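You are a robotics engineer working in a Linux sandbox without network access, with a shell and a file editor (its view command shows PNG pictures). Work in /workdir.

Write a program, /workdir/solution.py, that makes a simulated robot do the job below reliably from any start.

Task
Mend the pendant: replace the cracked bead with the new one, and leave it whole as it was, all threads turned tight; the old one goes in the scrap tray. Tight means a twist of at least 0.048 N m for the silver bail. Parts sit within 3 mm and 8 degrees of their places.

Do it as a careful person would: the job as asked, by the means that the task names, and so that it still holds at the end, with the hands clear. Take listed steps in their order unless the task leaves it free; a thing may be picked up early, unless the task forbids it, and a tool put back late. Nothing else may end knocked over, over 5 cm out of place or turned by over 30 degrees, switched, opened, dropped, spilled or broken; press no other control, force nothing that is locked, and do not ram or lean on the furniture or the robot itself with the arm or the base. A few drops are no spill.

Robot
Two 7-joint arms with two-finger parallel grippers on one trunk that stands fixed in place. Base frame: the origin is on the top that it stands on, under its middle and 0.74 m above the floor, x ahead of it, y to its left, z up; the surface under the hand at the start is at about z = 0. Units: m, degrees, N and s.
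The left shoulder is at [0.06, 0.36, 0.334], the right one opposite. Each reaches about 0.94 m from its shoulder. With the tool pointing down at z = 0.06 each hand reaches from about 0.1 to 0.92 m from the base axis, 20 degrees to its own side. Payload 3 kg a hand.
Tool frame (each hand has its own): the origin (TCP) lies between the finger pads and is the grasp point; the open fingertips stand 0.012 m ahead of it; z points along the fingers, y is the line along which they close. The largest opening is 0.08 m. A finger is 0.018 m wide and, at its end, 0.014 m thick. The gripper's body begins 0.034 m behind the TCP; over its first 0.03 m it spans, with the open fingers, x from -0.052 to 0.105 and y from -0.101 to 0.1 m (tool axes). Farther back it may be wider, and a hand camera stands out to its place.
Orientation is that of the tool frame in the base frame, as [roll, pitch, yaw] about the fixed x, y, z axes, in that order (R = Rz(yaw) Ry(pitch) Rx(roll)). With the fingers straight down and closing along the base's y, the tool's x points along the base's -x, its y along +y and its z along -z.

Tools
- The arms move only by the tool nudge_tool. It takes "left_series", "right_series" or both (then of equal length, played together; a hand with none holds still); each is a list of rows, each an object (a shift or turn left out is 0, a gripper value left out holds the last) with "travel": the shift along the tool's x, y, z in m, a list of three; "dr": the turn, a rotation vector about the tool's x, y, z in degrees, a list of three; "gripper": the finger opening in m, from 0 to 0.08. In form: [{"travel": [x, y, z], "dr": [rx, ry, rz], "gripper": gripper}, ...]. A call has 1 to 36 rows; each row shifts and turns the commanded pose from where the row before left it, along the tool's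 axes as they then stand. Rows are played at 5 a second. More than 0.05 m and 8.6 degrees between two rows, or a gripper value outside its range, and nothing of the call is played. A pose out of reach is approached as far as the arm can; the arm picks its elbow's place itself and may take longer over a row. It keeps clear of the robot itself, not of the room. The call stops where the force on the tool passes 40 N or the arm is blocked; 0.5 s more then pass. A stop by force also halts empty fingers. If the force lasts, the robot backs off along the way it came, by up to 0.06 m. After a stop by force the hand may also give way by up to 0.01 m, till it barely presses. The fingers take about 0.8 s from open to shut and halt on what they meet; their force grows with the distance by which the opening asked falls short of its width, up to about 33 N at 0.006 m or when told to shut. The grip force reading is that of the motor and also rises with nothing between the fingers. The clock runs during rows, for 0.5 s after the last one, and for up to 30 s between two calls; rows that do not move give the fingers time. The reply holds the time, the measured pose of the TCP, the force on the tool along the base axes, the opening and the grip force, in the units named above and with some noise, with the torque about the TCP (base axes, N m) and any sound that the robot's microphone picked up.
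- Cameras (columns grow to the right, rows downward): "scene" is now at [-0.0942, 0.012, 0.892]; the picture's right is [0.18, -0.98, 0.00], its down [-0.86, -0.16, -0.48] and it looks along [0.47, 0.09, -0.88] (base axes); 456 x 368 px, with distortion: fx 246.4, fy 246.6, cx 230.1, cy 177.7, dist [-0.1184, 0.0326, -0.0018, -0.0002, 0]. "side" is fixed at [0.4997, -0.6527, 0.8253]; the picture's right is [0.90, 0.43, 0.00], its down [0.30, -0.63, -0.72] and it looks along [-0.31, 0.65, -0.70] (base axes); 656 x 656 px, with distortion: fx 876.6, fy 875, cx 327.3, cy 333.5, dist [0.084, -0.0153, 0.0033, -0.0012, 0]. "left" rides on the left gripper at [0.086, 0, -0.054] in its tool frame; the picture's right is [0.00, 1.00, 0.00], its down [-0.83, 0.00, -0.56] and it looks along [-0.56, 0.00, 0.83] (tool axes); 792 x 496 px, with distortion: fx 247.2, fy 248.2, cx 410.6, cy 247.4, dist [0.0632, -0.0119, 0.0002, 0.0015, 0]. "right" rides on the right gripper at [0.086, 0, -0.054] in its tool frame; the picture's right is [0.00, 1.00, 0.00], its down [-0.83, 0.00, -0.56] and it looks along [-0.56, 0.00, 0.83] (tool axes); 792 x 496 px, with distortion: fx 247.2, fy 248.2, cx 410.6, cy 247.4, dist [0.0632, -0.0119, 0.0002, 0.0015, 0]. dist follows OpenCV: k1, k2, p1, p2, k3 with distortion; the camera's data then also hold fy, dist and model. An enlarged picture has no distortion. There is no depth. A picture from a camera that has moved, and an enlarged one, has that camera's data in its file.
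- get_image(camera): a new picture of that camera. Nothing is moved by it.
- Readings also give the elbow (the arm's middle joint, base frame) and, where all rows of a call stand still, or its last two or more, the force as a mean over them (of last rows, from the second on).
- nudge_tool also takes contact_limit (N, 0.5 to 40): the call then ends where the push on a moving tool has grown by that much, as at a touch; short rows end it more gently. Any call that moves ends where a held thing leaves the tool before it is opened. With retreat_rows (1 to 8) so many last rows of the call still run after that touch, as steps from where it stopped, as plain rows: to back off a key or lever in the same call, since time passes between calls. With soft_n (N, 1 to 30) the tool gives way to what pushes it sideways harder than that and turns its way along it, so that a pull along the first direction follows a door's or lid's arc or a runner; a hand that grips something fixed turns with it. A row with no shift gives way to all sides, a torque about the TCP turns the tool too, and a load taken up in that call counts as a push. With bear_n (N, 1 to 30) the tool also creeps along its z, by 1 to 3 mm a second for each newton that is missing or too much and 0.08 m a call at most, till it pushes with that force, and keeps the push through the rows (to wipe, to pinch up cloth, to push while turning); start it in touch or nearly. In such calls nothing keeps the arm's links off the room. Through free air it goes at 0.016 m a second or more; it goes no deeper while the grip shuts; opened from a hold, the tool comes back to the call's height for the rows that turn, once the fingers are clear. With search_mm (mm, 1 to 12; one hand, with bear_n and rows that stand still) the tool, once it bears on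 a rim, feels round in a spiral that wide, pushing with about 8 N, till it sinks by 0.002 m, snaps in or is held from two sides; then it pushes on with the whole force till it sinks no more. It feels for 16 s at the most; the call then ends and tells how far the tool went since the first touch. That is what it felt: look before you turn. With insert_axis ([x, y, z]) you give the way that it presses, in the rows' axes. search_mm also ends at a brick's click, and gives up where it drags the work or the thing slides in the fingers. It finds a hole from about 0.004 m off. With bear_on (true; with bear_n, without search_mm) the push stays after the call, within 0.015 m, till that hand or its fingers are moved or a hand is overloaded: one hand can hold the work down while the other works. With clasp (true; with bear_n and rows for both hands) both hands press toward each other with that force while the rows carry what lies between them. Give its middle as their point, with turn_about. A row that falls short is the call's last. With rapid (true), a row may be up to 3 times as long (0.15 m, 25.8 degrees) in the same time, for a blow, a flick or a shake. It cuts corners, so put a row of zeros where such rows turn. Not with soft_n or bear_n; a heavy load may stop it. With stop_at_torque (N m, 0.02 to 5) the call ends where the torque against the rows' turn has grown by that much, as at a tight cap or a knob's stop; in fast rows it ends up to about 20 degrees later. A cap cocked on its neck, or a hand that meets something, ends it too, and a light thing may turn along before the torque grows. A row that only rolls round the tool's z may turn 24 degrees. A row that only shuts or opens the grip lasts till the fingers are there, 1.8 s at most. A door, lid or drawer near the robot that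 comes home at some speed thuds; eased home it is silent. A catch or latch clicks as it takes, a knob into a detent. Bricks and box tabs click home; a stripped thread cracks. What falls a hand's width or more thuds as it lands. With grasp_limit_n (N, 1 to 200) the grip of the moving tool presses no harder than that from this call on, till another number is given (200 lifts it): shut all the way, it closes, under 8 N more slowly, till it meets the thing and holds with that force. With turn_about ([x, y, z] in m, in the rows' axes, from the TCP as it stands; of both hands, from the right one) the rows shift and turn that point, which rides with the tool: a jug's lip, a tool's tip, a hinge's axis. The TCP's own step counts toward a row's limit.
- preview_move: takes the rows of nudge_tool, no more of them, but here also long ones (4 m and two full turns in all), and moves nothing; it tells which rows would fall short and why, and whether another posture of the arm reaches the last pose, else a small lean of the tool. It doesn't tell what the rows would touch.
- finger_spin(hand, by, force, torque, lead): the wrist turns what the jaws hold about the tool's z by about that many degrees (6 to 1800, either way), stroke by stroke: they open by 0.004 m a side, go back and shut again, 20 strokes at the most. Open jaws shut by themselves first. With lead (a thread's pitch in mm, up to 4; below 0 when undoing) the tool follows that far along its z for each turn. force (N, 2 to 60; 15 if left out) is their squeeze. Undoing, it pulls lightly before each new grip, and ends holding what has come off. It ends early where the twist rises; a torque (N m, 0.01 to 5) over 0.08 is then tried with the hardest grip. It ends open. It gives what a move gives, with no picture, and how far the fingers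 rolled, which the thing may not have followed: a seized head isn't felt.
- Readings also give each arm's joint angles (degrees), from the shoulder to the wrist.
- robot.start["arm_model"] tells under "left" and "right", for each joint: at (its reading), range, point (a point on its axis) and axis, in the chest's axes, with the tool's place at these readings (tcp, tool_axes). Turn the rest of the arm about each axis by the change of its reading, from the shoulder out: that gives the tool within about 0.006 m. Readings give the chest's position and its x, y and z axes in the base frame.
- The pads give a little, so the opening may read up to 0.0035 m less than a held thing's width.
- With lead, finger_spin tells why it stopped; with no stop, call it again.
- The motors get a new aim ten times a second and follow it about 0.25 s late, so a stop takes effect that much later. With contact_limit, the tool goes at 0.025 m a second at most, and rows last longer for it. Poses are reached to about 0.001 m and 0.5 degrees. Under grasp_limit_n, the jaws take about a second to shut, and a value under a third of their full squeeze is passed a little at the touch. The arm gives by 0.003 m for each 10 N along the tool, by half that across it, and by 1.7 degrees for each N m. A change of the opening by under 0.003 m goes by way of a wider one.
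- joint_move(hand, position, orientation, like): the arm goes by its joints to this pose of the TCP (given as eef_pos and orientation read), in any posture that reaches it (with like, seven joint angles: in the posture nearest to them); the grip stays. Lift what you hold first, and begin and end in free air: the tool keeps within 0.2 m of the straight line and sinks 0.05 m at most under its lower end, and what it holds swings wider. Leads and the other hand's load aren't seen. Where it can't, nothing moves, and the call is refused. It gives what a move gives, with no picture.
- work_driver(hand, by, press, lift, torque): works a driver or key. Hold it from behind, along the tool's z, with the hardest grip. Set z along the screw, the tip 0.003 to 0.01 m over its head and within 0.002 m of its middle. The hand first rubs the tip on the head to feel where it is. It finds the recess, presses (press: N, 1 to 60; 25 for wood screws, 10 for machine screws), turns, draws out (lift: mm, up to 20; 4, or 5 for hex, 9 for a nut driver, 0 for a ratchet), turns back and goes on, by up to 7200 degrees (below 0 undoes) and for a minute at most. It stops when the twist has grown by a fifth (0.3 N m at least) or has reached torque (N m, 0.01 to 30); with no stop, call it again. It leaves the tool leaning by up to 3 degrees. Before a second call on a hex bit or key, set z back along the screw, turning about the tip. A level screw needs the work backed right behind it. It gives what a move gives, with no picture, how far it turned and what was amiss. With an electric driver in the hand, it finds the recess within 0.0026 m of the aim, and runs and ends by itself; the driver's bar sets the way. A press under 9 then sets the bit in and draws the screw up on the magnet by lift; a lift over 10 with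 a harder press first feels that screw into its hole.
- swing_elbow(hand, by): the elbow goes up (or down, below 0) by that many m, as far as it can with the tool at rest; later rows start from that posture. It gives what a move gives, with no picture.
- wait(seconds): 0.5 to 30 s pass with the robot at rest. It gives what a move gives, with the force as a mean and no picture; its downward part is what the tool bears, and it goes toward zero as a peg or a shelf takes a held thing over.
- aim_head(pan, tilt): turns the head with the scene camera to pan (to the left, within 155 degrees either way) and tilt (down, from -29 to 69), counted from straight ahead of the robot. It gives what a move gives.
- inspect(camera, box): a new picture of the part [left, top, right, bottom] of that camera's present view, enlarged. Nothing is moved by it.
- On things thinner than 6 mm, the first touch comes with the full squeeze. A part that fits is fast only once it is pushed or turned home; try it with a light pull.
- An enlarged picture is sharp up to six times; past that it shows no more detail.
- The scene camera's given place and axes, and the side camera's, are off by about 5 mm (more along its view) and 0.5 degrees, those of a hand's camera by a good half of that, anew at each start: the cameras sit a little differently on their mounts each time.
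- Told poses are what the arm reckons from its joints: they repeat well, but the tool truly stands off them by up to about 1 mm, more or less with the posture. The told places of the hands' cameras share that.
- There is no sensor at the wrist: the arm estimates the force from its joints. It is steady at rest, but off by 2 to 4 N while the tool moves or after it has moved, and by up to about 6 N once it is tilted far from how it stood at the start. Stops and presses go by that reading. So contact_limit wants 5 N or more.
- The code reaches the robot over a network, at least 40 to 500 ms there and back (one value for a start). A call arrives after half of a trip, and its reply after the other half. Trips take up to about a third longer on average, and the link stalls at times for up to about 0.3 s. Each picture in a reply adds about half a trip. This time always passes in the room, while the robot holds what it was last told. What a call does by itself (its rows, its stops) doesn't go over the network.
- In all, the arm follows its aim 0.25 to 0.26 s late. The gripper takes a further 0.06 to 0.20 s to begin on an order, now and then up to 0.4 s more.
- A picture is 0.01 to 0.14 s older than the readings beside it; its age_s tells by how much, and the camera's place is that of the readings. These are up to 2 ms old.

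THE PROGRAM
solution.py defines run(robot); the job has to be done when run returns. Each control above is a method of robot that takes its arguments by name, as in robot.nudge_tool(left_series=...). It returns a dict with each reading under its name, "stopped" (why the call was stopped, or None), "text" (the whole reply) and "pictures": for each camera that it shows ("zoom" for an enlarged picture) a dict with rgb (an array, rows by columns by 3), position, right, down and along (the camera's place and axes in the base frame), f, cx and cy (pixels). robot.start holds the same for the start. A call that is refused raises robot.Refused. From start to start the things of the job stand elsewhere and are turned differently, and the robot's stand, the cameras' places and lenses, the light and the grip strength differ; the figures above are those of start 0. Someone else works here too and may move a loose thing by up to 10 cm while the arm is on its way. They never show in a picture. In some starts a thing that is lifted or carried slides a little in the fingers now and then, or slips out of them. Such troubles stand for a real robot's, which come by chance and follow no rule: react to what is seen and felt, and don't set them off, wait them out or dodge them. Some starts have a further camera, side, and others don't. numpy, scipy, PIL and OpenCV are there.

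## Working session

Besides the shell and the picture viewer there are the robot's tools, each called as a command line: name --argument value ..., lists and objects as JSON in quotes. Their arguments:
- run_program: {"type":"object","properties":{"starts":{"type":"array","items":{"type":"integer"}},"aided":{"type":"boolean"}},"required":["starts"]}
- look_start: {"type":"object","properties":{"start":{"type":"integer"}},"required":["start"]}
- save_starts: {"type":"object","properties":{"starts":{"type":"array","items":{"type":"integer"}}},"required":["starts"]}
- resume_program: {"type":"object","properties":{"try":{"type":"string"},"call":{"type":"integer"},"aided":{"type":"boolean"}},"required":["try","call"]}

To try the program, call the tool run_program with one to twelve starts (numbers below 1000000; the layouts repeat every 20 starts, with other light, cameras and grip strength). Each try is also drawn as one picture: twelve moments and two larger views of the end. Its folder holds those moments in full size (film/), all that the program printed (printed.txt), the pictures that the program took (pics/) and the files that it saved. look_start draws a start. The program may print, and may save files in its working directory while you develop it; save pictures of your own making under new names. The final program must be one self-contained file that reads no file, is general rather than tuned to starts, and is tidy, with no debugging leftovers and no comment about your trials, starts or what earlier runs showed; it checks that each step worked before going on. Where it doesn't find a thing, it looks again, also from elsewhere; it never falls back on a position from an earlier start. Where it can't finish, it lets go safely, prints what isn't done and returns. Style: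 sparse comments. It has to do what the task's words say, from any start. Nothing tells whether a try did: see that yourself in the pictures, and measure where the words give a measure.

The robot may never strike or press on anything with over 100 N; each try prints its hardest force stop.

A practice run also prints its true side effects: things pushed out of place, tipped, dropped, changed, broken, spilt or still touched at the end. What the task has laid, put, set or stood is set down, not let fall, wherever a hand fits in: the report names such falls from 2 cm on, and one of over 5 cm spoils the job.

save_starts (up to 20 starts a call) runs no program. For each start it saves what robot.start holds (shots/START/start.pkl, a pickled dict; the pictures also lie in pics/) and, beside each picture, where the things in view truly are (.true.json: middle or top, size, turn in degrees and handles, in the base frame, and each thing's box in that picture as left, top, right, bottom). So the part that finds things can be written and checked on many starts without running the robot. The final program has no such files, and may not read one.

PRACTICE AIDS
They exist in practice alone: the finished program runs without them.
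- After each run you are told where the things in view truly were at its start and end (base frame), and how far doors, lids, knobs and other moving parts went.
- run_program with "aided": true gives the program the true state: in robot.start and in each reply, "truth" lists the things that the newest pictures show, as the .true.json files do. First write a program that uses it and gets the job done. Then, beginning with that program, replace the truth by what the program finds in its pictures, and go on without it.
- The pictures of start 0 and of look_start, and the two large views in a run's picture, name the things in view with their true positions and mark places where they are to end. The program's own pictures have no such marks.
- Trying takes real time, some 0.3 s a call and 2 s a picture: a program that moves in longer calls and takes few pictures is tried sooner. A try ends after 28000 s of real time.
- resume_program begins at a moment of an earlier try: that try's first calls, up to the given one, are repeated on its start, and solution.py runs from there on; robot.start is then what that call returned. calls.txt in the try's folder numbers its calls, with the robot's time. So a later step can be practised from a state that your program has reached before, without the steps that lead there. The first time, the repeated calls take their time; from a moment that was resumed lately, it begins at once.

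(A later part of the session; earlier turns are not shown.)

run_program --starts '[40,42,43,45,51,52,54,55,56,57,58,59]' --aided true

```text
start 40: the program ran to its end; ended at 380 s after 153 calls; force stops 0; side effects: pendant teal is still touched; picture: runs/041_start40/film.png
truly, at the start (base frame, m): white bead middle [0.21, -0.02, 0.065], turned -90.0 degrees; purple bead middle [0.21, -0.02, 0.076], turned -90.0 degrees; new bead middle [0.169, -0.175, 0.016], turned 171.0 degrees; amber bead middle [0.21, -0.02, 0.105], turned -90.0 degrees; black bead middle [0.21, -0.02, 0.117], turned -90.0 degrees; pink bead middle [0.21, -0.02, 0.128], turned -90.0 degrees; silver bail middle [0.21, -0.02, 0.145], turned -90.0 degrees; cracked bead middle [0.21, -0.02, 0.091], turned -90.0 degrees; scrap tray top [0.225, 0.12, 0.012], turned 90.0 degrees; pendant leaflet middle [0.507, -0.018, 0.133], turned -88.0 degrees; purple cloth middle [0.377, -0.473, 0.0], its own corners [[0.249, -0.343, 0.001], [0.245, -0.592, 0.001], [0.497, -0.599, 0.001], [0.501, -0.35, 0.002]], 100% lying open
truly, at the end (base frame, m): white bead middle [0.21, -0.02, 0.065], turned -90.0 degrees; purple bead middle [0.21, -0.02, 0.077], turned -90.0 degrees; new bead middle [0.113, -0.142, 0.184], turned 171.0 degrees; amber bead middle [0.205, -0.121, 0.015], turned -115.0 degrees; black bead middle [0.264, -0.181, 0.014], turned -91.0 degrees; pink bead middle [0.161, -0.106, 0.013], turned -145.0 degrees; silver bail middle [0.249, -0.135, 0.019], turned -53.0 degrees; cracked bead middle [0.23, 0.116, 0.02], turned -118.0 degrees; scrap tray top [0.225, 0.12, 0.012], turned 90.0 degrees; pendant vice middle [0.21, -0.02, 0.074], turned -90.0 degrees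; blue work board middle [0.19, -0.02, 0.004], turned -90.0 degrees; scrap tray middle [0.225, 0.12, 0.017], turned -90.0 degrees; pendant leaflet middle [0.507, -0.018, 0.133], turned -88.0 degrees; purple cloth middle [0.377, -0.473, 0.0], its own corners [[0.249, -0.343, 0.001], [0.245, -0.592, 0.001], [0.497, -0.599, 0.001], [0.501, -0.35, 0.002]], 100% lying open
new bead: the left hand fell short
new bead: the left hand fell short
new bead: the left hand fell short
new bead: the left hand fell short
new bead: the left hand fell short
new bead: the left hand fell short
new bead: the left hand fell short
Not done: the new bead could not be brought to its place. The bail is loose. The pink bead is loose. The black bead is loose. The amber bead is loose. The cracked bead is tray. The new bead is held.
the left hand fell short
sim 380.0

start 42: the program ran to its end; ended at 518 s after 224 calls; force stops 0; side effects: none; picture: runs/041_start42/film.png
truly, at the start (base frame, m): purple bead middle [0.21, -0.07, 0.076], turned -90.0 degrees; new bead middle [0.243, -0.232, 0.016], turned 60.0 degrees; amber bead middle [0.21, -0.07, 0.105], turned -90.0 degrees; black bead middle [0.21, -0.07, 0.117], turned -90.0 degrees; pink bead middle [0.21, -0.07, 0.128], turned -90.0 degrees; silver bail middle [0.21, -0.07, 0.145], turned -90.0 degrees; cracked bead middle [0.21, -0.07, 0.091], turned -90.0 degrees; scrap tray top [0.225, 0.07, 0.012], turned 90.0 degrees; pendant leaflet middle [0.495, 0.064, 0.133], turned -91.0 degrees; purple cloth middle [0.377, -0.523, 0.0], its own corners [[0.249, -0.393, 0.001], [0.245, -0.642, 0.001], [0.497, -0.649, 0.001], [0.501, -0.4, 0.002]], 100% lying open
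truly, at the end (base frame, m): purple bead middle [0.21, -0.07, 0.076], turned -90.0 degrees; new bead middle [0.21, -0.07, 0.091], turned 158.0 degrees; amber bead middle [0.21, -0.069, 0.105], turned -94.0 degrees; black bead middle [0.217, 0.053, 0.018], turned 179.0 degrees; pink bead middle [0.115, -0.105, 0.013], turned -83.0 degrees; silver bail middle [0.264, -0.165, 0.019], turned -52.0 degrees; cracked bead middle [0.23, 0.066, 0.02], turned -117.0 degrees; scrap tray top [0.225, 0.07, 0.012], turned 90.0 degrees; pendant leaflet middle [0.495, 0.064, 0.133], turned -91.0 degrees; scrap tray middle [0.225, 0.07, 0.017], turned -90.0 degrees; pendant vice middle [0.21, -0.07, 0.074], turned -90.0 degrees; blue work board middle [0.19, -0.07, 0.004], turned -90.0 degrees
black bead: the left hand stopped: the held thing left the tool (INJECTED)
new bead: the left hand stopped: the held thing left the tool (INJECTED)
black bead: the left hand stopped: the held thing left the tool (INJECTED)
black bead: there is no room to take the black bead
black bead: there is no room to take the black bead
black bead: there is no room to take the black bead
black bead: there is no room to take the black bead
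black bead: there is no room to take the black bead
black bead: there is no room to take the black bead
Not done: the black bead could not be brought to its place. The bail is loose. The pink bead is loose. The black bead is loose. The amber bead is pin. The cracked bead is tray. The new bead is pin.
sim 517.7

start 43: the program ran to its end; ended at 577 s after 253 calls; force stops 0; side effects: none; picture: runs/041_start43/film.png
truly, at the start (base frame, m): white bead middle [0.21, -0.02, 0.065], turned -90.0 degrees; purple bead middle [0.21, -0.02, 0.076], turned -90.0 degrees; new bead middle [0.124, -0.068, 0.016], turned 159.0 degrees; amber bead middle [0.21, -0.02, 0.105], turned -90.0 degrees; black bead middle [0.21, -0.02, 0.117], turned -90.0 degrees; pink bead middle [0.21, -0.02, 0.128], turned -90.0 degrees; silver bail middle [0.21, -0.02, 0.145], turned -90.0 degrees; cracked bead middle [0.21, -0.02, 0.091], turned -90.0 degrees; scrap tray top [0.225, 0.12, 0.012], turned 90.0 degrees; pendant leaflet middle [0.506, -0.036, 0.133], turned -71.0 degrees
truly, at the end (base frame, m): white bead middle [0.21, -0.02, 0.065], turned -90.0 degrees; purple bead middle [0.21, -0.02, 0.076], turned -90.0 degrees; new bead middle [0.21, -0.02, 0.091], turned 132.0 degrees; amber bead middle [0.21, -0.02, 0.105], turned -12.0 degrees; black bead middle [0.211, -0.02, 0.117], turned -51.0 degrees; pink bead middle [0.205, -0.073, 0.015], turned 29.0 degrees; silver bail middle [0.251, -0.135, 0.019], turned -53.0 degrees; cracked bead middle [0.228, 0.117, 0.02], turned -120.0 degrees; scrap tray top [0.225, 0.12, 0.012], turned 90.0 degrees; pendant leaflet middle [0.506, -0.036, 0.133], turned -71.0 degrees; scrap tray middle [0.225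, 0.12, 0.017], turned -90.0 degrees; pendant vice middle [0.21, -0.02, 0.074], turned -90.0 degrees; blue work board middle [0.19, -0.02, 0.004], turned -90.0 degrees; purple cloth middle [0.377, -0.474, 0.0], its own corners [[0.249, -0.343, 0.001], [0.244, -0.592, 0.001], [0.497, -0.599, 0.001], [0.501, -0.35, 0.002]], 100% lying open
black bead: the left hand stopped: the held thing left the tool (INJECTED)
amber bead: the left hand stopped: the held thing left the tool (INJECTED)
pink bead: the left hand stopped: the held thing left the tool (INJECTED)
pink bead: there is no room to take the pink bead
pink bead: there is no room to take the pink bead
pink bead: there is no room to take the pink bead
pink bead: there is no room to take the pink bead
pink bead: there is no room to take the pink bead
pink bead: there is no room to take the pink bead
Not done: the pink bead could not be brought to its place. The bail is loose. The pink bead is loose. The black bead is pin. The amber bead is pin. The cracked bead is tray. The new bead is pin.
sim 577.0

start 45: the program ran to its end; ended at 802 s after 316 calls; force stops 0; side effects: none; picture: runs/041_start45/film.png
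truly, at the start (base frame, m): purple bead middle [0.21, -0.02, 0.076], turned -90.0 degrees; new bead middle [0.164, -0.212, 0.016], turned -7.0 degrees; amber bead middle [0.21, -0.02, 0.105], turned -90.0 degrees; black bead middle [0.21, -0.02, 0.117], turned -90.0 degrees; pink bead middle [0.21, -0.02, 0.128], turned -90.0 degrees; silver bail middle [0.21, -0.02, 0.145], turned -90.0 degrees; cracked bead middle [0.21, -0.02, 0.091], turned -90.0 degrees; scrap tray top [0.225, 0.12, 0.012], turned 90.0 degrees; pendant leaflet middle [0.496, -0.109, 0.133], turned -82.0 degrees; purple cloth middle [0.377, -0.474, 0.0], its own corners [[0.249, -0.343, 0.001], [0.244, -0.592, 0.001], [0.497, -0.599, 0.001], [0.501, -0.35, 0.002]], 100% lying open
truly, at the end (base frame, m): purple bead middle [0.211, -0.02, 0.076], turned -88.0 degrees; new bead middle [0.212, -0.02, 0.091], turned 5.0 degrees; amber bead middle [0.211, -0.02, 0.105], turned -88.0 degrees; black bead middle [0.211, -0.02, 0.117], turned -158.0 degrees; pink bead middle [0.211, -0.02, 0.128], turned -107.0 degrees; silver bail middle [0.211, -0.02, 0.145], turned -93.0 degrees; cracked bead middle [0.227, 0.121, 0.02], turned -75.0 degrees; scrap tray top [0.225, 0.12, 0.012], turned 90.0 degrees; pendant leaflet middle [0.496, -0.109, 0.133], turned -82.0 degrees; scrap tray middle [0.225, 0.12, 0.017], turned -90.0 degrees; pendant vice middle [0.211, -0.02, 0.074], turned -88.0 degrees; blue work board middle [0.19, -0.02, 0.004], turned -90.0 degrees; purple cloth middle [0.377, -0.474, 0.0], its own corners [[0.249, -0.343, 0.001], [0.244, -0.592, 0.001], [0.497, -0.599, 0.001], [0.501, -0.35, 0.002]], 100% lying open
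amber bead: the left hand stopped: the held thing left the tool (INJECTED)
pink bead: the left hand stopped: the held thing left the tool (INJECTED)
bail: the left hand stopped: the held thing left the tool (INJECTED)
The pendant is mended.
sim 802.0

start 51: the program ran to its end; ended at 811 s after 479 calls; force stops 0; side effects: none; picture: runs/041_start51/film.png
truly, at the start (base frame, m): white bead middle [0.21, -0.02, 0.065], turned -90.0 degrees; purple bead middle [0.21, -0.02, 0.076], turned -90.0 degrees; new bead middle [0.304, -0.11, 0.008], turned 65.0 degrees; amber bead middle [0.21, -0.02, 0.105], turned -90.0 degrees; black bead middle [0.21, -0.02, 0.117], turned -90.0 degrees; pink bead middle [0.21, -0.02, 0.128], turned -90.0 degrees; silver bail middle [0.21, -0.02, 0.145], turned -90.0 degrees; cracked bead middle [0.21, -0.02, 0.091], turned -90.0 degrees; scrap tray top [0.225, 0.12, 0.012], turned 90.0 degrees; pendant leaflet middle [0.482, -0.027, 0.133], turned -103.0 degrees; scrap tray middle [0.225, 0.12, 0.017], turned -90.0 degrees
truly, at the end (base frame, m): white bead middle [0.21, -0.02, 0.065], turned -89.0 degrees; purple bead middle [0.21, -0.02, 0.076], turned -89.0 degrees; new bead middle [0.21, -0.019, 0.091], turned 80.0 degrees; amber bead middle [0.21, -0.02, 0.105], turned 159.0 degrees; black bead middle [0.0, 0.03, 0.006], turned -42.0 degrees; pink bead middle [0.159, 0.06, 0.013], turned -28.0 degrees; silver bail middle [0.145, 0.105, 0.019], turned 163.0 degrees; cracked bead middle [0.233, 0.122, 0.02], turned -103.0 degrees; scrap tray top [0.225, 0.12, 0.012], turned 90.0 degrees; pendant leaflet middle [0.482, -0.027, 0.133], turned -103.0 degrees; pendant vice middle [0.21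, -0.02, 0.074], turned -89.0 degrees; blue work board middle [0.19, -0.02, 0.004], turned -90.0 degrees; scrap tray middle [0.225, 0.12, 0.017], turned -90.0 degrees
black bead: the right hand stopped: the held thing left the tool (INJECTED)
black bead: the black bead was not found
black bead: the black bead was not found
black bead: the black bead was not found
black bead: the black bead was not found
black bead: the black bead was not found
black bead: the black bead was not found
Not done: the black bead could not be brought to its place. The bail is loose. The pink bead is loose. The black bead is lost. The amber bead is pin. The cracked bead is tray. The new bead is pin.
sim 811.1

start 52: the program ran to its end; ended at 407 s after 201 calls; force stops 0; side effects: pendant orange is still touched; picture: runs/041_start52/film.png
truly, at the start (base frame, m): purple bead middle [0.21, -0.02, 0.076], turned -90.0 degrees; new bead middle [0.286, -0.004, 0.016], turned -77.0 degrees; amber bead middle [0.21, -0.02, 0.105], turned -90.0 degrees; black bead middle [0.21, -0.02, 0.117], turned -90.0 degrees; pink bead middle [0.21, -0.02, 0.128], turned -90.0 degrees; silver bail middle [0.21, -0.02, 0.145], turned -90.0 degrees; cracked bead middle [0.21, -0.02, 0.091], turned -90.0 degrees; scrap tray top [0.225, 0.12, 0.012], turned 90.0 degrees; pendant leaflet middle [0.504, -0.013, 0.133], turned -74.0 degrees
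truly, at the end (base frame, m): white bead middle [0.21, -0.02, 0.065], turned -90.0 degrees; purple bead middle [0.21, -0.02, 0.076], turned -90.0 degrees; new bead middle [0.21, -0.021, 0.091], turned -107.0 degrees; amber bead middle [0.145, 0.151, 0.208], turned -76.0 degrees; black bead middle [0.266, -0.09, 0.014], turned -127.0 degrees; pink bead middle [0.227, -0.041, 0.031], turned -65.0 degrees; silver bail middle [0.144, 0.075, 0.019], turned 141.0 degrees; cracked bead middle [0.231, 0.126, 0.02], turned -59.0 degrees; scrap tray top [0.225, 0.12, 0.012], turned 90.0 degrees; scrap tray middle [0.225, 0.12, 0.017], turned -90.0 degrees; pendant vice middle [0.21, -0.02, 0.074], turned -90.0 degrees; blue work board middle [0.19, -0.02, 0.004], turned -90.0 degrees; pendant leaflet middle [0.504, -0.013, 0.133], turned -74.0 degrees
pink bead: the right hand stopped: the held thing left the tool (INJECTED)
new bead: the right hand stopped: the held thing left the tool (INJECTED)
amber bead: the right hand stopped: the held thing left the tool (INJECTED)
amber bead: the right hand fell short
amber bead: the right hand fell short
amber bead: the right hand fell short
amber bead: the right hand fell short
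amber bead: the right hand fell short
amber bead: the right hand fell short
Not done: the amber bead could not be brought to its place. The bail is loose. The pink bead is loose. The black bead is loose. The amber bead is held. The cracked bead is tray. The new bead is pin.
the right hand fell short
sim 407.2

start 54: the program ran to its end; ended at 782 s after 356 calls; force stops 0; side effects: none; picture: runs/041_start54/film.png
truly, at the start (base frame, m): new bead middle [0.256, -0.116, 0.016], turned -45.0 degrees; amber bead middle [0.21, -0.02, 0.105], turned -90.0 degrees; black bead middle [0.21, -0.02, 0.117], turned -90.0 degrees; pink bead middle [0.21, -0.02, 0.128], turned -90.0 degrees; silver bail middle [0.21, -0.02, 0.145], turned -90.0 degrees; cracked bead middle [0.21, -0.02, 0.091], turned -90.0 degrees; scrap tray top [0.225, 0.12, 0.012], turned 90.0 degrees; pendant leaflet middle [0.501, -0.007, 0.133], turned -108.0 degrees; purple cloth middle [0.377, -0.474, 0.0], its own corners [[0.249, -0.343, 0.001], [0.244, -0.592, 0.001], [0.497, -0.599, 0.001], [0.501, -0.35, 0.002]], 100% lying open
truly, at the end (base frame, m): new bead middle [0.21, -0.02, 0.091], turned -104.0 degrees; amber bead middle [0.209, -0.021, 0.105], turned -81.0 degrees; black bead middle [0.21, -0.021, 0.117], turned -24.0 degrees; pink bead middle [0.209, -0.021, 0.128], turned -92.0 degrees; silver bail middle [0.21, -0.02, 0.145], turned -90.0 degrees; cracked bead middle [0.23, 0.124, 0.02], turned -59.0 degrees; scrap tray top [0.225, 0.12, 0.012], turned 90.0 degrees; pendant leaflet middle [0.501, -0.007, 0.133], turned -108.0 degrees; pendant vice middle [0.21, -0.02, 0.074], turned -90.0 degrees; blue work board middle [0.19, -0.02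, 0.004], turned -90.0 degrees; scrap tray middle [0.225, 0.12, 0.017], turned -90.0 degrees
black bead: the right hand stopped: the held thing left the tool (INJECTED)
new bead: the right hand stopped: the held thing left the tool (INJECTED)
amber bead: the right hand stopped: the held thing left the tool (INJECTED)
bail: the right hand stopped: the held thing left the tool (INJECTED)
The pendant is mended.
sim 782.3

start 55: the program ran to its end; ended at 559 s after 309 calls; force stops 0; side effects: none; picture: runs/041_start55/film.png
truly, at the start (base frame, m): white bead middle [0.21, 0.08, 0.065], turned -90.0 degrees; purple bead middle [0.21, 0.08, 0.076], turned -90.0 degrees; new bead middle [0.287, 0.076, 0.016], turned -164.0 degrees; amber bead middle [0.21, 0.08, 0.105], turned -90.0 degrees; black bead middle [0.21, 0.08, 0.117], turned -90.0 degrees; pink bead middle [0.21, 0.08, 0.128], turned -90.0 degrees; silver bail middle [0.21, 0.08, 0.145], turned -90.0 degrees; cracked bead middle [0.21, 0.08, 0.091], turned -90.0 degrees; scrap tray top [0.202, -0.075, 0.012], turned -53.0 degrees; pendant leaflet middle [0.507, 0.077, 0.133], turned -99.0 degrees
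truly, at the end (base frame, m): white bead middle [0.209, 0.078, 0.065], turned -90.0 degrees; purple bead middle [0.209, 0.078, 0.076], turned -90.0 degrees; new bead middle [0.21, 0.077, 0.091], turned 179.0 degrees; amber bead middle [0.03, 0.057, 0.009], turned -34.0 degrees; black bead middle [0.175, 0.001, 0.014], turned -57.0 degrees; pink bead middle [0.265, -0.014, 0.013], turned -38.0 degrees; silver bail middle [0.265, 0.18, 0.019], turned 89.0 degrees; cracked bead middle [0.206, -0.072, 0.02], turned -74.0 degrees; scrap tray top [0.202, -0.075, 0.012], turned -53.0 degrees; pendant leaflet middle [0.507, 0.077, 0.133], turned -99.0 degrees; scrap tray middle [0.202, -0.075, 0.017], turned 127.0 degrees; pendant vice middle [0.21, 0.078, 0.074], turned -90.0 degrees; blue work board middle [0.19, 0.08, 0.004], turned -90.0 degrees
bail: the right hand stopped: the held thing left the tool (INJECTED)
amber bead: the right hand stopped: the held thing left the tool (INJECTED)
amber bead: the amber bead was not found
amber bead: the amber bead was not found
amber bead: the amber bead was not found
amber bead: the amber bead was not found
amber bead: the amber bead was not found
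amber bead: the amber bead was not found
Not done: the amber bead could not be brought to its place. The bail is loose. The pink bead is loose. The black bead is loose. The amber bead is lost. The cracked bead is tray. The new bead is pin.
sim 558.9

start 56: the program ran to its end; ended at 604 s after 294 calls; force stops 0; side effects: none; picture: runs/041_start56/film.png
truly, at the start (base frame, m): purple bead middle [0.21, -0.02, 0.076], turned -90.0 degrees; new bead middle [0.123, -0.039, 0.016], turned -178.0 degrees; amber bead middle [0.21, -0.02, 0.105], turned -90.0 degrees; black bead middle [0.21, -0.02, 0.117], turned -90.0 degrees; silver bail middle [0.21, -0.02, 0.145], turned -90.0 degrees; cracked bead middle [0.21, -0.02, 0.091], turned -90.0 degrees; scrap tray top [0.225, 0.12, 0.012], turned 90.0 degrees; pendant leaflet middle [0.512, -0.034, 0.133], turned -82.0 degrees
truly, at the end (base frame, m): white bead middle [0.21, -0.02, 0.065], turned -90.0 degrees; purple bead middle [0.21, -0.02, 0.077], turned -90.0 degrees; new bead middle [0.039, -0.021, 0.01], turned 139.0 degrees; amber bead middle [0.161, 0.106, 0.015], turned -90.0 degrees; black bead middle [0.265, 0.046, 0.014], turned -88.0 degrees; pink bead middle [0.13, 0.076, 0.013], turned -25.0 degrees; silver bail middle [0.265, -0.09, 0.019], turned -119.0 degrees; cracked bead middle [0.226, 0.121, 0.02], turned -70.0 degrees; scrap tray top [0.225, 0.12, 0.012], turned 90.0 degrees; pendant leaflet middle [0.512, -0.034, 0.133], turned -82.0 degrees; pendant vice middle [0.21, -0.02, 0.074], turned -90.0 degrees; blue work board middle [0.19, -0.02, 0.004], turned -90.0 degrees; scrap tray middle [0.225, 0.12, 0.017], turned -90.0 degrees
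cracked bead: the right hand stopped in row 9 (right hand): the held thing left the tool; the commanded pose is now the measured one
cracked bead: the right hand stopped: the held thing left the tool (INJECTED)
new bead: the right hand stopped: the held thing left the tool (INJECTED)
new bead: the new bead was not found
new bead: the new bead was not found
new bead: the new bead was not found
new bead: the new bead was not found
new bead: the new bead was not found
new bead: the new bead was not found
Not done: the new bead could not be brought to its place. The bail is loose. The pink bead is loose. The black bead is loose. The amber bead is loose. The cracked bead is tray. The new bead is lost.
sim 603.9

start 57: the program ran to its end; ended at 760 s after 312 calls; force stops 0; side effects: none; picture: runs/041_start57/film.png
truly, at the start (base frame, m): white bead middle [0.21, -0.02, 0.065], turned -90.0 degrees; purple bead middle [0.21, -0.02, 0.076], turned -90.0 degrees; new bead middle [0.217, -0.101, 0.016], turned 100.0 degrees; amber bead middle [0.21, -0.02, 0.105], turned -90.0 degrees; black bead middle [0.21, -0.02, 0.117], turned -90.0 degrees; pink bead middle [0.21, -0.02, 0.128], turned -90.0 degrees; silver bail middle [0.21, -0.02, 0.145], turned -90.0 degrees; cracked bead middle [0.21, -0.02, 0.091], turned -90.0 degrees; scrap tray top [0.225, 0.12, 0.012], turned 90.0 degrees; pendant leaflet middle [0.5, 0.006, 0.133], turned -76.0 degrees; purple cloth middle [0.377, -0.474, 0.0], its own corners [[0.249, -0.343, 0.001], [0.244, -0.592, 0.001], [0.497, -0.599, 0.001], [0.501, -0.35, 0.002]], 100% lying open
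truly, at the end (base frame, m): white bead middle [0.21, -0.02, 0.065], turned -90.0 degrees; purple bead middle [0.21, -0.02, 0.076], turned -90.0 degrees; new bead middle [0.21, -0.02, 0.091], turned -65.0 degrees; amber bead middle [0.21, -0.02, 0.105], turned -88.0 degrees; black bead middle [0.21, -0.02, 0.117], turned 119.0 degrees; pink bead middle [0.21, -0.02, 0.128], turned 23.0 degrees; silver bail middle [0.21, -0.02, 0.145], turned -91.0 degrees; cracked bead middle [0.231, 0.116, 0.02], turned -118.0 degrees; scrap tray top [0.225, 0.12, 0.012], turned 90.0 degrees; pendant leaflet middle [0.5, 0.006, 0.133], turned -76.0 degrees; scrap tray middle [0.225, 0.12, 0.017], turned -90.0 degrees; pendant vice middle [0.21, -0.02, 0.074], turned -90.0 degrees; blue work board middle [0.19, -0.02, 0.004], turned -90.0 degrees; purple cloth middle [0.377, -0.474, 0.0], its own corners [[0.249, -0.343, 0.001], [0.244, -0.592, 0.001], [0.497, -0.599, 0.001], [0.501, -0.35, 0.002]], 100% lying open
black bead: the left hand stopped: the held thing left the tool (INJECTED)
new bead: the left hand stopped: the held thing left the tool (INJECTED)
black bead: the left hand fell short
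pink bead: the left hand stopped: the held thing left the tool (INJECTED)
bail: the left hand stopped: the held thing left the tool (INJECTED)
The pendant is mended.
sim 759.6

start 58: the program ran to its end; ended at 601 s after 266 calls; force stops 0; side effects: none; picture: runs/041_start58/film.png
truly, at the start (base frame, m): white bead middle [0.21, -0.02, 0.065], turned -90.0 degrees; purple bead middle [0.21, -0.02, 0.076], turned -90.0 degrees; new bead middle [0.253, -0.167, 0.016], turned -152.0 degrees; amber bead middle [0.21, -0.02, 0.105], turned -90.0 degrees; black bead middle [0.21, -0.02, 0.117], turned -90.0 degrees; pink bead middle [0.21, -0.02, 0.128], turned -90.0 degrees; silver bail middle [0.21, -0.02, 0.145], turned -90.0 degrees; cracked bead middle [0.21, -0.02, 0.091], turned -90.0 degrees; scrap tray top [0.225, 0.12, 0.012], turned 90.0 degrees; pendant leaflet middle [0.481, 0.06, 0.133], turned -81.0 degrees; purple cloth middle [0.377, -0.473, 0.0], its own corners [[0.249, -0.343, 0.001], [0.245, -0.592, 0.001], [0.497, -0.599, 0.001], [0.501, -0.35, 0.002]], 100% lying open
truly, at the end (base frame, m): white bead middle [0.21, -0.02, 0.065], turned -90.0 degrees; purple bead middle [0.21, -0.02, 0.076], turned -90.0 degrees; new bead middle [0.21, -0.02, 0.091], turned -161.0 degrees; amber bead middle [0.271, 0.078, 0.017], turned 23.0 degrees; black bead middle [0.144, -0.105, 0.014], turned -71.0 degrees; pink bead middle [0.204, -0.12, 0.013], turned -118.0 degrees; silver bail middle [0.266, -0.105, 0.019], turned -50.0 degrees; cracked bead middle [0.23, 0.116, 0.02], turned -121.0 degrees; scrap tray top [0.225, 0.12, 0.012], turned 90.0 degrees; pendant leaflet middle [0.481, 0.06, 0.133], turned -81.0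 degrees; scrap tray middle [0.225, 0.12, 0.017], turned -90.0 degrees; pendant vice middle [0.21, -0.02, 0.074], turned -90.0 degrees; blue work board middle [0.19, -0.02, 0.004], turned -90.0 degrees; purple cloth middle [0.377, -0.473, 0.0], its own corners [[0.249, -0.343, 0.001], [0.245, -0.592, 0.001], [0.497, -0.599, 0.001], [0.501, -0.35, 0.002]], 100% lying open
amber bead: the left hand stopped: the held thing left the tool (INJECTED)
Not done: the amber bead could not be brought to its place. The bail is loose. The pink bead is loose. The black bead is loose. The amber bead is lost. The cracked bead is tray. The new bead is pin.
sim 600.9

start 59: the program ran to its end; ended at 724 s after 320 calls; force stops 0; side effects: none; picture: runs/041_start59/film.png
truly, at the start (base frame, m): white bead middle [0.21, 0.08, 0.065], turned -90.0 degrees; purple bead middle [0.21, 0.08, 0.076], turned -90.0 degrees; new bead middle [0.203, -0.112, 0.016], turned -21.0 degrees; amber bead middle [0.21, 0.08, 0.105], turned -90.0 degrees; black bead middle [0.21, 0.08, 0.117], turned -90.0 degrees; pink bead middle [0.21, 0.08, 0.128], turned -90.0 degrees; silver bail middle [0.21, 0.08, 0.145], turned -90.0 degrees; cracked bead middle [0.21, 0.08, 0.091], turned -90.0 degrees; scrap tray top [0.225, 0.22, 0.012], turned 90.0 degrees; pendant leaflet middle [0.487, 0.131, 0.133], turned -76.0 degrees
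truly, at the end (base frame, m): white bead middle [0.211, 0.079, 0.065], turned -92.0 degrees; purple bead middle [0.211, 0.079, 0.076], turned -92.0 degrees; new bead middle [0.211, 0.079, 0.091], turned -59.0 degrees; amber bead middle [0.211, 0.08, 0.105], turned -93.0 degrees; black bead middle [0.211, 0.08, 0.117], turned -78.0 degrees; pink bead middle [0.211, 0.079, 0.128], turned -93.0 degrees; silver bail middle [0.211, 0.079, 0.145], turned -94.0 degrees; cracked bead middle [0.231, 0.218, 0.02], turned -108.0 degrees; scrap tray top [0.225, 0.22, 0.012], turned 90.0 degrees; pendant leaflet middle [0.487, 0.131, 0.133], turned -76.0 degrees; pendant vice middle [0.211, 0.079, 0.074], turned -92.0 degrees; blue work board middle [0.19, 0.08, 0.004], turned -90.0 degrees
new bead: the right hand stopped: the held thing left the tool (INJECTED)
black bead: the right hand stopped: the held thing left the tool (INJECTED)
bail: the right hand stopped: the held thing left the tool (INJECTED)
The pendant is mended.
sim 724.0
```

```bash
cd /workdir; tail -40 runs/041_start40/log.txt | cut -c1-260; echo; tail -32 runs/041_start52/log.txt | cut -c1-260; tail -12 runs/041_start40/calls.txt | cut -c1-400
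```

```text
 274.0 STEP cracked bead pin -> tray
 280.4   pin -15 fit [ 0.2102 -0.0192  0.1402] score 0.70 moved [0.2, 0.2, -0.0] n=1 up [-0.0, -0.0, 1.0] [0.21, -0.02, 0.074]
 288.5   lower short 0.2 [ 0.2129 -0.0199  0.0981] [-1.3, -3.4, -1.8]
 290.8   grasp cracked bead w 0.0206 [-0.0023  0.0000  0.0071]
 293.7 STEP cracked bead held -> tray
 293.7   choose left (array([0.2265, 0.1233, 0.0296]), -47, 15, 'room', 0.86)
 305.2 nudge_tool {'contact_limit': 7} [0.2269, 0.1192, 0.0318] [0.2, -2.4, -1.5] w 0.0206 rolled None | stopped in row 5 (left hand): the force on the tool changed by as much as was asked; the c
 305.2   lower short 10.2 [0.2269 0.1192 0.0318] [0.2, -2.4, -1.5]
 310.3   scrapped True [0.2312 0.1152 0.0200] true [0.23, 0.116, 0.02] tilt 0 yaw -118.0
 310.3 STEP new bead loose -> pin
 310.3   choose left (array([ 0.1705, -0.1733,  0.0250]), -18, 0, 'room', 0.52)
 320.1   measure new bead False fit [ 0.1702 -0.1687  0.0198] score 0.08 moved [3.0, 3.5, 0.0] n=37 up [0.67, -0.24, 0.71] [] true [0.112, -0.142, 0.016] tilt 0 yaw 171.0 ring -0.0
 320.1 STEP new bead lost -> pin
 326.7 survey board [ 0.1900 -0.0187] [0.2003 0.1005] tray [0.2252 0.1215] pin [ 0.2102 -0.0192  0.1402] leaf [ 0.4157 -0.0203]
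 326.7   measure new bead True fit [ 0.1139 -0.1411  0.0160] score 0.80 moved [0.4, -0.4, 0.0] n=1 up [0.0, -0.0, 1.0] [[-0.88, -0.27, 0.13], 0.6] true [0.112, -0.142, 0.016] tilt 0 yaw 171.0 ring -0.0
 326.7 STEP new bead loose -> pin
 326.7 preview left hand would fall short: row 7 (row 7: the arm would meet the other arm; short by 0.006 m and 0.0 degrees; another posture of the arm reaches the last pose)
 326.7 preview left hand would fall short: row 7 (row 7: the arm would meet the other arm; short by 0.013 m and 1.0 degrees; another posture of the arm reaches the last pose)
 326.7   choose left (array([ 0.1139, -0.1411,  0.0250]), -39, 0, 'room', 0.61)
 336.6   measure new bead True fit [ 0.1132 -0.1416  0.0160] score 0.71 moved [-0.7, -0.5, 0.0] n=1 up [-0.0, -0.0, 1.0] [[-0.54, -0.31, 0.08], 1.1] true [0.112, -0.142, 0.016] tilt 0 yaw 171.0 ring 0.0
 340.9   lower short 0.3 [ 0.1129 -0.1418  0.0253] [-1.7, 0.2, -1.3]
 343.2   grasp new bead w 0.021 [-0.0000  0.0000  0.0092]
 344.7 STEP new bead held -> pin
 349.2 PRINT new bead: the left hand fell short
 351.6 STEP new bead held -> pin
 353.8 PRINT new bead: the left hand fell short
 356.2 STEP new bead held -> pin
 358.4 PRINT new bead: the left hand fell short
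 360.9 STEP new bead held -> pin
 363.0 PRINT new bead: the left hand fell short
 365.4 STEP new bead held -> pin
 367.6 PRINT new bead: the left hand fell short
 370.1 STEP new bead held -> pin
 372.3 PRINT new bead: the left hand fell short
 374.6 STEP new bead held -> pin
 376.9 PRINT new bead: the left hand fell short
 376.9 PRINT Not done: the new bead could not be brought to its place. The bail is loose. The pink bead is loose. The black bead is loose. The amber bead is loose. The cracked bead is tray. The new bead is held.
 376.9   choose left (array([ 0.2650, -0.0900,  0.0247]), -88, 0, 'room', 1.0)
 380.0 PRINT the left hand fell short
 380.0 END; cpu 13 wall 676

 338.5   choose right (array([0.1605, 0.1053, 0.0220]), 25, 0, 'room', 1.0)
 345.7   measure amber bead True fit [0.1604 0.1053 0.0145] score 0.81 moved [-0.2, 0.0, 0.0] n=1 up [-0.0, -0.0, 1.0] [[0.67, -1.08, 0.31], 1.0] true [0.16, 0.105, 0.015] tilt 0 yaw -80.0 ring 0.0
 349.1   lower short -0.0 [0.1609 0.1059 0.0220] [0.7, -0.2, 0.8]
 351.3   grasp amber bead w 0.017 [ 0.0007 -0.0000  0.0074]
 352.9 STEP amber bead held -> pin
 359.9 SOUND ['heard: thud']
 362.7 DROP amber bead [0.1615 0.1050 0.2007]
 362.7 PRINT amber bead: the right hand stopped: the held thing left the tool (INJECTED)
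 366.4 STEP amber bead lost -> pin
 368.6 survey board [ 0.1930 -0.0225] [0.1995 0.1005] tray [0.2290 0.1185] pin [ 0.2101 -0.0202  0.1400] leaf [ 0.4195 -0.0428]
 368.6   measure amber bead True fit [0.1494 0.1491 0.0145] score 0.81 moved [1.2, 1.1, -0.0] n=1 up [-0.0, -0.0, 1.0] [[0.69, -1.31, 0.08], 1.4] true [0.146, 0.151, 0.015] tilt 0 yaw -75.0 ring -0.0
 368.6 STEP amber bead loose -> pin
 368.6   choose right (array([0.1494, 0.1491, 0.0220]), 20, 0, 'room', 0.65)
 375.7   measure amber bead True fit [0.1472 0.1510 0.0145] score 0.80 moved [-2.2, 1.9, 0.0] n=1 up [-0.0, -0.0, 1.0] [[0.68, -1.12, 0.14], 0.7] true [0.146, 0.151, 0.015] tilt 0 yaw -75.0 ring -0.0
 378.9   lower short 0.9 [0.1475 0.1513 0.0229] [0.6, 1.7, 1.3]
 381.1   grasp amber bead w 0.0174 [ 0.0004 -0.0000  0.0083]
 382.3 STEP amber bead held -> pin
 386.1 PRINT amber bead: the right hand fell short
 388.2 STEP amber bead held -> pin
 389.8 PRINT amber bead: the right hand fell short
 391.9 STEP amber bead held -> pin
 393.5 PRINT amber bead: the right hand fell short
 395.6 STEP amber bead held -> pin
 397.2 PRINT amber bead: the right hand fell short
 399.3 STEP amber bead held -> pin
 401.0 PRINT amber bead: the right hand fell short
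 403.1 STEP amber bead held -> pin
 404.7 PRINT amber bead: the right hand fell short
 404.7 PRINT Not done: the amber bead could not be brought to its place. The bail is loose. The pink bead is loose. The black bead is loose. The amber bead is held. The cracked bead is tray. The new bead is pin.
 404.7   choose right (array([0.2650, 0.0454, 0.0223]), 93, 0, 'room', 0.86)
 407.2 PRINT the right hand fell short
 407.2 END; cpu 23 wall 767
142 365.4 s wait
143 366.5 s nudge_tool
144 367.6 s nudge_tool
145 370.1 s wait
146 371.2 s nudge_tool
147 372.3 s nudge_tool
148 374.6 s wait
149 375.8 s nudge_tool
150 376.9 s nudge_tool
151 377.7 s preview_move
152 378.8 s nudge_tool
153 380.0 s nudge_tool
```

```bash
cd /workdir; grep -n "DROP" -A26 runs/041_start58/log.txt | cut -c1-250 | head -50; echo; grep -n "DROP pink" -A12 runs/041_start43/log.txt | cut -c1-250; echo; grep -n "in row 9" -B8 -A12 runs/041_start56/log.txt | cut -c1-250 | head -40; echo; grep -n "fell short" -B10 -A6 runs/041_start57/log.txt | cut -c1-250
```

```text
76: 345.5 DROP amber bead [ 0.2105 -0.0191  0.1905]
77- 345.5 PRINT amber bead: the left hand stopped: the held thing left the tool (INJECTED)
78- 349.2 STEP amber bead lost -> pin
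79- 351.4   measure amber bead False fit [ 0.2130 -0.0180  0.1396] score 0.30 moved [2.5, 1.7, -1.1] n=12 up [0.64, 0.01, 0.77] [] true [0.271, 0.078, 0.017] tilt 90 yaw 23.0 ring -0.0
80- 356.2   pin -15 fit [ 0.2101 -0.0194  0.1408] score 0.71 moved [-0.4, 0.2, 0.0] n=1 up [0.0, -0.0, 1.0] [0.21, -0.02, 0.074]
81- 356.2   on_seat False fit [ 0.2089 -0.0202  0.1063] score 0.10 moved [-1.2, -0.8, -0.0] n=1 up [0.0, -0.0, 1.0] [] true [0.271, 0.078, 0.017] tilt 90 yaw 23.0
82- 360.1 survey board [ 0.1915 -0.0218] [0.2002 0.1005] tray [0.2267 0.1200] pin [ 0.2101 -0.0194  0.1408] leaf [0.3917 0.0457]
83- 360.1   measure amber bead True fit [0.2722 0.0777 0.0170] score 0.80 moved [2.7, 1.2, 0.0] n=37 up [0.42, -0.91, 0.0] [[0.69, -1.52, 0.13], 2.4] true [0.271, 0.078, 0.017] tilt 90 yaw 23.0 ring -66.6
84- 360.1 STEP amber bead loose -> pin
85- 360.1   choose left (array([0.2722, 0.0777, 0.0245]), -61, -15, 'room', 0.12)
86- 369.4   measure amber bead False fit [0.2713 0.0785 0.0170] score 0.44 moved [-0.9, 0.8, 0.0] n=37 up [-0.45, 0.89, -0.0] [] true [0.271, 0.078, 0.017] tilt 90 yaw 23.0 ring -66.6
87- 369.4 STEP amber bead lost -> pin
88- 376.2 survey board [ 0.1915 -0.0218] [0.1008 0.2008] tray [0.2267 0.1200] pin [ 0.2101 -0.0194  0.1408] leaf [0.3917 0.0450]
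89- 376.2   measure amber bead True fit [0.2721 0.0776 0.0170] score 0.81 moved [2.6, 1.1, 0.0] n=37 up [0.42, -0.91, 0.0] [[0.69, -1.49, 0.2], 2.3] true [0.271, 0.078, 0.017] tilt 90 yaw 23.0 ring -64.6
90- 376.2 STEP amber bead loose -> pin
91- 376.2   choose left (array([0.2721, 0.0776, 0.0245]), -61, -15, 'room', 0.13)
92- 387.0   measure amber bead False fit [0.2708 0.0791 0.0170] score 0.44 moved [-1.3, 1.4, 0.0] n=37 up [-0.46, 0.89, -0.0] [] true [0.271, 0.078, 0.017] tilt 90 yaw 23.0 ring -64.6
93- 387.0 STEP amber bead lost -> pin
94- 394.2 survey board [ 0.1915 -0.0210] [0.1995 0.1005] tray [0.2267 0.1200] pin [ 0.2101 -0.0194  0.1408] leaf [0.3910 0.0443]
95- 394.2   measure amber bead True fit [0.2717 0.0783 0.0170] score 0.81 moved [2.2, 0.3, 0.0] n=37 up [0.42, -0.91, 0.0] [[0.69, -1.5, 0.14], 2.3] true [0.271, 0.078, 0.017] tilt 90 yaw 23.0 ring -64.9
96- 394.2 STEP amber bead loose -> pin
97- 394.2   choose left (array([0.2717, 0.0783, 0.0245]), -61, -15, 'room', 0.1)
98- 405.2   measure amber bead False fit [0.2709 0.0789 0.0170] score 0.42 moved [-0.8, 0.6, -0.0] n=37 up [-0.44, 0.9, -0.0] [] true [0.271, 0.078, 0.017] tilt 90 yaw 23.0 ring -64.9
99- 405.2 STEP amber bead lost -> pin
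100- 412.5 survey board [ 0.1911 -0.0217] [0.1010 0.2008] tray [0.2267 0.1200] pin [ 0.2101 -0.0194  0.1408] leaf [0.3910 0.0457]
101- 412.5   measure amber bead True fit [0.2719 0.0776 0.0170] score 0.80 moved [2.4, 1.1, 0.0] n=37 up [0.43, -0.9, 0.0] [[0.69, -1.49, 0.11], 2.3] true [0.271, 0.078, 0.017] tilt 90 yaw 23.0 ring -64.4
102- 412.5 STEP amber bead loose -> pin

124: 475.2 DROP pink bead [ 0.2085 -0.0278  0.1900]
125- 475.2 PRINT pink bead: the left hand stopped: the held thing left the tool (INJECTED)
126- 479.0 STEP pink bead lost -> pin
127- 481.2   measure pink bead False fit [ 0.2145 -0.0200  0.1406] score 0.27 moved [4.3, -0.4, 0.9] n=12 up [0.64, 0.0, 0.77] [] true [0.205, -0.073, 0.015] tilt 134 yaw 29.0 ring 0.0
128- 486.1   pin -15 fit [ 0.2102 -0.0195  0.1397] score 0.68 moved [0.0, -0.0, -0.0] n=1 up [0.0, -0.0, 1.0] [0.21, -0.02, 0.074]
129- 486.1   on_seat False fit [ 0.2121 -0.0178  0.1277] score 0.20 moved [1.9, 1.8, -0.0] n=1 up [-0.0, 0.0, 1.0] [] true [0.205, -0.073, 0.015] tilt 134 yaw 29.0
130- 490.1 survey board [ 0.1915 -0.0195] [0.1005 0.1995] tray [0.2267 0.1215] pin [ 0.2102 -0.0195  0.1397] leaf [ 0.4195 -0.0675]
131- 490.1   measure pink bead True fit [ 0.2060 -0.0716  0.0154] score 0.77 moved [-0.4, 0.3, -0.0] n=74 up [-0.39, -0.59, 0.71] [[0.49, -0.2, 0.49], 0.3] true [0.205, -0.073, 0.015] tilt 134 yaw 29.0 ring -123.6
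132- 490.1 STEP pink bead loose -> pin
133- 490.1   choose left None
134- 490.1   choose right None
135- 490.1   choose left None
136- 490.1   choose right None

50- 255.4   choose right (array([0.1599, 0.1050, 0.0212]), 18, 0, 'room', 1.0)
51- 265.9 nudge_tool {'contact_limit': 7} [0.1609, 0.1053, 0.0235] [-1.2, -1.0, 2.5] w 0.0166 rolled None | stopped in row 7 (right hand): the force on the tool changed by as much as was asked; the 
52- 265.9   lower short 2.3 [0.1609 0.1053 0.0235] [-1.2, -1.0, 2.5]
53- 268.9   measure amber bead True fit [0.1609 0.1055 0.0145] score 0.83 moved [-1.7, -0.4, 0.0] n=1 up [-0.0, -0.0, 1.0] [[0.7, -1.13, 0.21], 0.8] true [0.161, 0.106, 0.015] tilt 0 yaw -90.0 ring -0.0
54- 268.9 STEP cracked bead pin -> tray
55- 275.3   pin 15 fit [ 0.2097 -0.0202  0.1397] score 0.58 moved [0.2, 0.1, 0.0] n=1 up [0.0, -0.0, 1.0] [0.21, -0.02, 0.074]
56- 283.1   lower short 0.7 [ 0.2119 -0.0193  0.0981] [0.9, 1.1, 2.8]
57- 285.3   grasp cracked bead w 0.0207 [-0.0030 -0.0000  0.0074]
58: 288.1 nudge_tool {} [0.2127, -0.0191, 0.1673] [-0.4, 0.6, 1.3] w 0.0 rolled None | stopped in row 9 (right hand): the held thing left the tool; the commanded pose is now the
59: 288.1 PRINT cracked bead: the right hand stopped in row 9 (right hand): the held thing left the tool; the commanded pose is now the measured one
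60- 293.7 STEP cracked bead lost -> tray
61- 297.4   measure cracked bead False fit [ 0.2120 -0.0181  0.1377] score 0.26 moved [2.3, 2.2, -2.0] n=12 up [0.64, -0.02, 0.77] [] true [0.21, -0.02, 0.091] tilt 0 yaw -91.0 ring 0.0
62- 303.0   pin 15 fit [ 0.2101 -0.0202  0.1397] score 0.63 moved [0.4, 0.0, 0.0] n=1 up [0.0, 0.0, 1.0] [0.21, -0.02, 0.074]
63- 303.0   on_seat True fit [ 0.2098 -0.0200  0.0907] score 0.57 moved [-0.3, 0.2, 0.0] n=1 up [0.0, -0.0, 1.0] [[-0.34, -0.35, -0.16], 1.1] true [0.21, -0.02, 0.091] tilt 0 yaw -91.0
64- 303.0 STEP cracked bead pin -> tray
65- 307.8   pin 15 fit [ 0.2098 -0.0202  0.1397] score 0.59 moved [-0.3, 0.0, 0.0] n=1 up [0.0, -0.0, 1.0] [0.21, -0.02, 0.074]
66- 315.7   lower short -0.1 [ 0.2126 -0.0196  0.0973] [-1.1, -0.1, 2.3]
67- 318.1   grasp cracked bead w 0.0207 [-0.0020  0.0000  0.0069]
68- 321.0 STEP cracked bead held -> tray
69- 321.0   choose right (array([0.2236, 0.1199, 0.0292]), 41, 15, 'room', 0.85)
70- 326.4 DROP cracked bead [0.2205 0.0790 0.1898]
71- 326.4 PRINT cracked bead: the right hand stopped: the held thing left the tool (INJECTED)

96- 416.5 LOW ELBOW left [0.2609, 0.1411, 0.4691] [0.4181, -0.2733, 0.0463]
97- 416.5   measure black bead True fit [ 0.4182 -0.2742  0.0078] score 0.72 moved [0.6, -0.7, -0.0] n=37 up [0.41, 0.91, 0.0] [[0.31, -0.52, -0.83], 1.7] true [0.419, -0.275, 0.008] tilt 90 yaw -24.0 ring 61.2
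98- 419.1 LOW ELBOW left [0.2621, 0.1381, 0.463] [0.4176, -0.274, 0.0361]
99- 421.3 LOW ELBOW left [0.265, 0.134, 0.4488] [0.4186, -0.2735, 0.0163]
100- 421.3   lower short 0.0 [ 0.4186 -0.2735  0.0163] [0.5, 0.5, 1.5]
101- 423.4 LOW ELBOW left [0.263, 0.1319, 0.4501] [0.4184, -0.2739, 0.0168]
102- 423.4   grasp black bead w 0.0153 [ 0.0020 -0.0000  0.0088]
103- 424.9 LOW ELBOW left [0.262, 0.138, 0.4621] [0.419, -0.2738, 0.0361]
104- 424.9 STEP black bead held -> pin
105- 424.9   choose left (array([ 0.2718, -0.0898,  0.0222]), 2, 36, 'room', 0.67)
106: 429.3 PRINT black bead: the left hand fell short
107- 431.5 STEP black bead held -> pin
108- 431.5   choose left (array([ 0.2099, -0.1397,  0.0222]), -44, 36, 'room', 0.39)
109- 433.6 swing_elbow {'hand': 'left', 'by': 0.3} [0.4191, -0.2736, 0.1874] [1.5, 1.0, -0.9] w 0.0153 rolled None | None
110- 442.4   lower short 0.9 [ 0.2101 -0.1398  0.0231] [3.0, 0.8, 0.6]
111- 445.4   measure black bead True fit [ 0.2051 -0.1349  0.0163] score 0.71 moved [-0.3, 0.4, -0.0] n=37 up [-0.12, 0.7, 0.71] [[0.18, -0.31, -0.3], 0.3] true [0.206, -0.135, 0.015] tilt 46 yaw 75.0 ring 99.6
112- 445.4 STEP black bead loose -> pin
```

```bash
cd /workdir; grep -h "left the tool\|not in the fingers\|has left the fingers" runs/0[2-4]*/log.txt -H | grep -v INJECTED | grep PRINT | cut -c1-200; echo; grep -H "left the tool" runs/0[2-4]*/log.txt | grep nudge | cut -c1-150; ls runs | sed 's/_start.*//' | uniq -c | tr '\n' ' '
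```

```text
runs/020_start11/log.txt: 259.6 PRINT cracked bead: the cracked bead has left the fingers
runs/020_start3/log.txt: 265.9 PRINT cracked bead: the left hand stopped in row 9 (left hand): the held thing left the tool; the commanded pose is now the measured one
runs/021_start38/log.txt: 231.4 PRINT amber bead: the left hand stopped in row 8 (left hand): the held thing left the tool; the commanded pose is now the measured one
runs/022_start51/log.txt: 287.7 PRINT amber bead: the right hand stopped in row 8 (right hand): the held thing left the tool; the commanded pose is now the measured one
runs/022_start51/log.txt: 403.1 PRINT amber bead: the right hand stopped in row 7 (right hand): the held thing left the tool; the commanded pose is now the measured one
runs/031_start113/log.txt: 291.0 PRINT new bead: the left hand stopped in row 7 (left hand): the held thing left the tool; the commanded pose is now the measured one
runs/041_start56/log.txt: 288.1 PRINT cracked bead: the right hand stopped in row 9 (right hand): the held thing left the tool; the commanded pose is now the measured one

runs/020_start3/log.txt: 265.9 nudge_tool {} [0.2132, -0.0209, 0.1682] [-0.4, -0.8, -0.1] w 0.0 rolled None | stopped in row 9 (left hand): the held t
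runs/021_start38/log.txt: 231.4 nudge_tool {} [0.2103, -0.0191, 0.168] [0.1, -1.5, 0.7] w 0.0 rolled None | stopped in row 8 (left hand): the held thi
runs/022_start51/log.txt: 287.7 nudge_tool {} [0.2084, -0.0191, 0.168] [0.8, 0.9, -3.3] w 0.0 rolled None | stopped in row 8 (right hand): the held th
runs/022_start51/log.txt: 403.1 nudge_tool {} [0.2493, -0.0891, 0.19] [0.7, 1.0, -2.1] w 0.0008 rolled None | stopped in row 7 (right hand): the held 
runs/031_start113/log.txt: 291.0 nudge_tool {} [0.2877, -0.0568, 0.1898] [-1.4, -0.4, 0.6] w 0.0 rolled None | stopped in row 7 (left hand): the held 
runs/041_start56/log.txt: 288.1 nudge_tool {} [0.2127, -0.0191, 0.1673] [-0.4, 0.6, 1.3] w 0.0 rolled None | stopped in row 9 (right hand): the held t
      1 002       1 003       1 004       1 005       1 006       1 007       1 008       1 009       1 010       1 011       1 012       1 013       8 014       1 015       1 016       1 017       1 018       1 019      12 020      12 021      12 022       1 023       1 024       1 025       1 026       1 027       1 028       1 029      12 030      12 031       1 032       1 033       1 034       1 035       1 036       1 037       1 038       1 039       1 040      12 041 
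```

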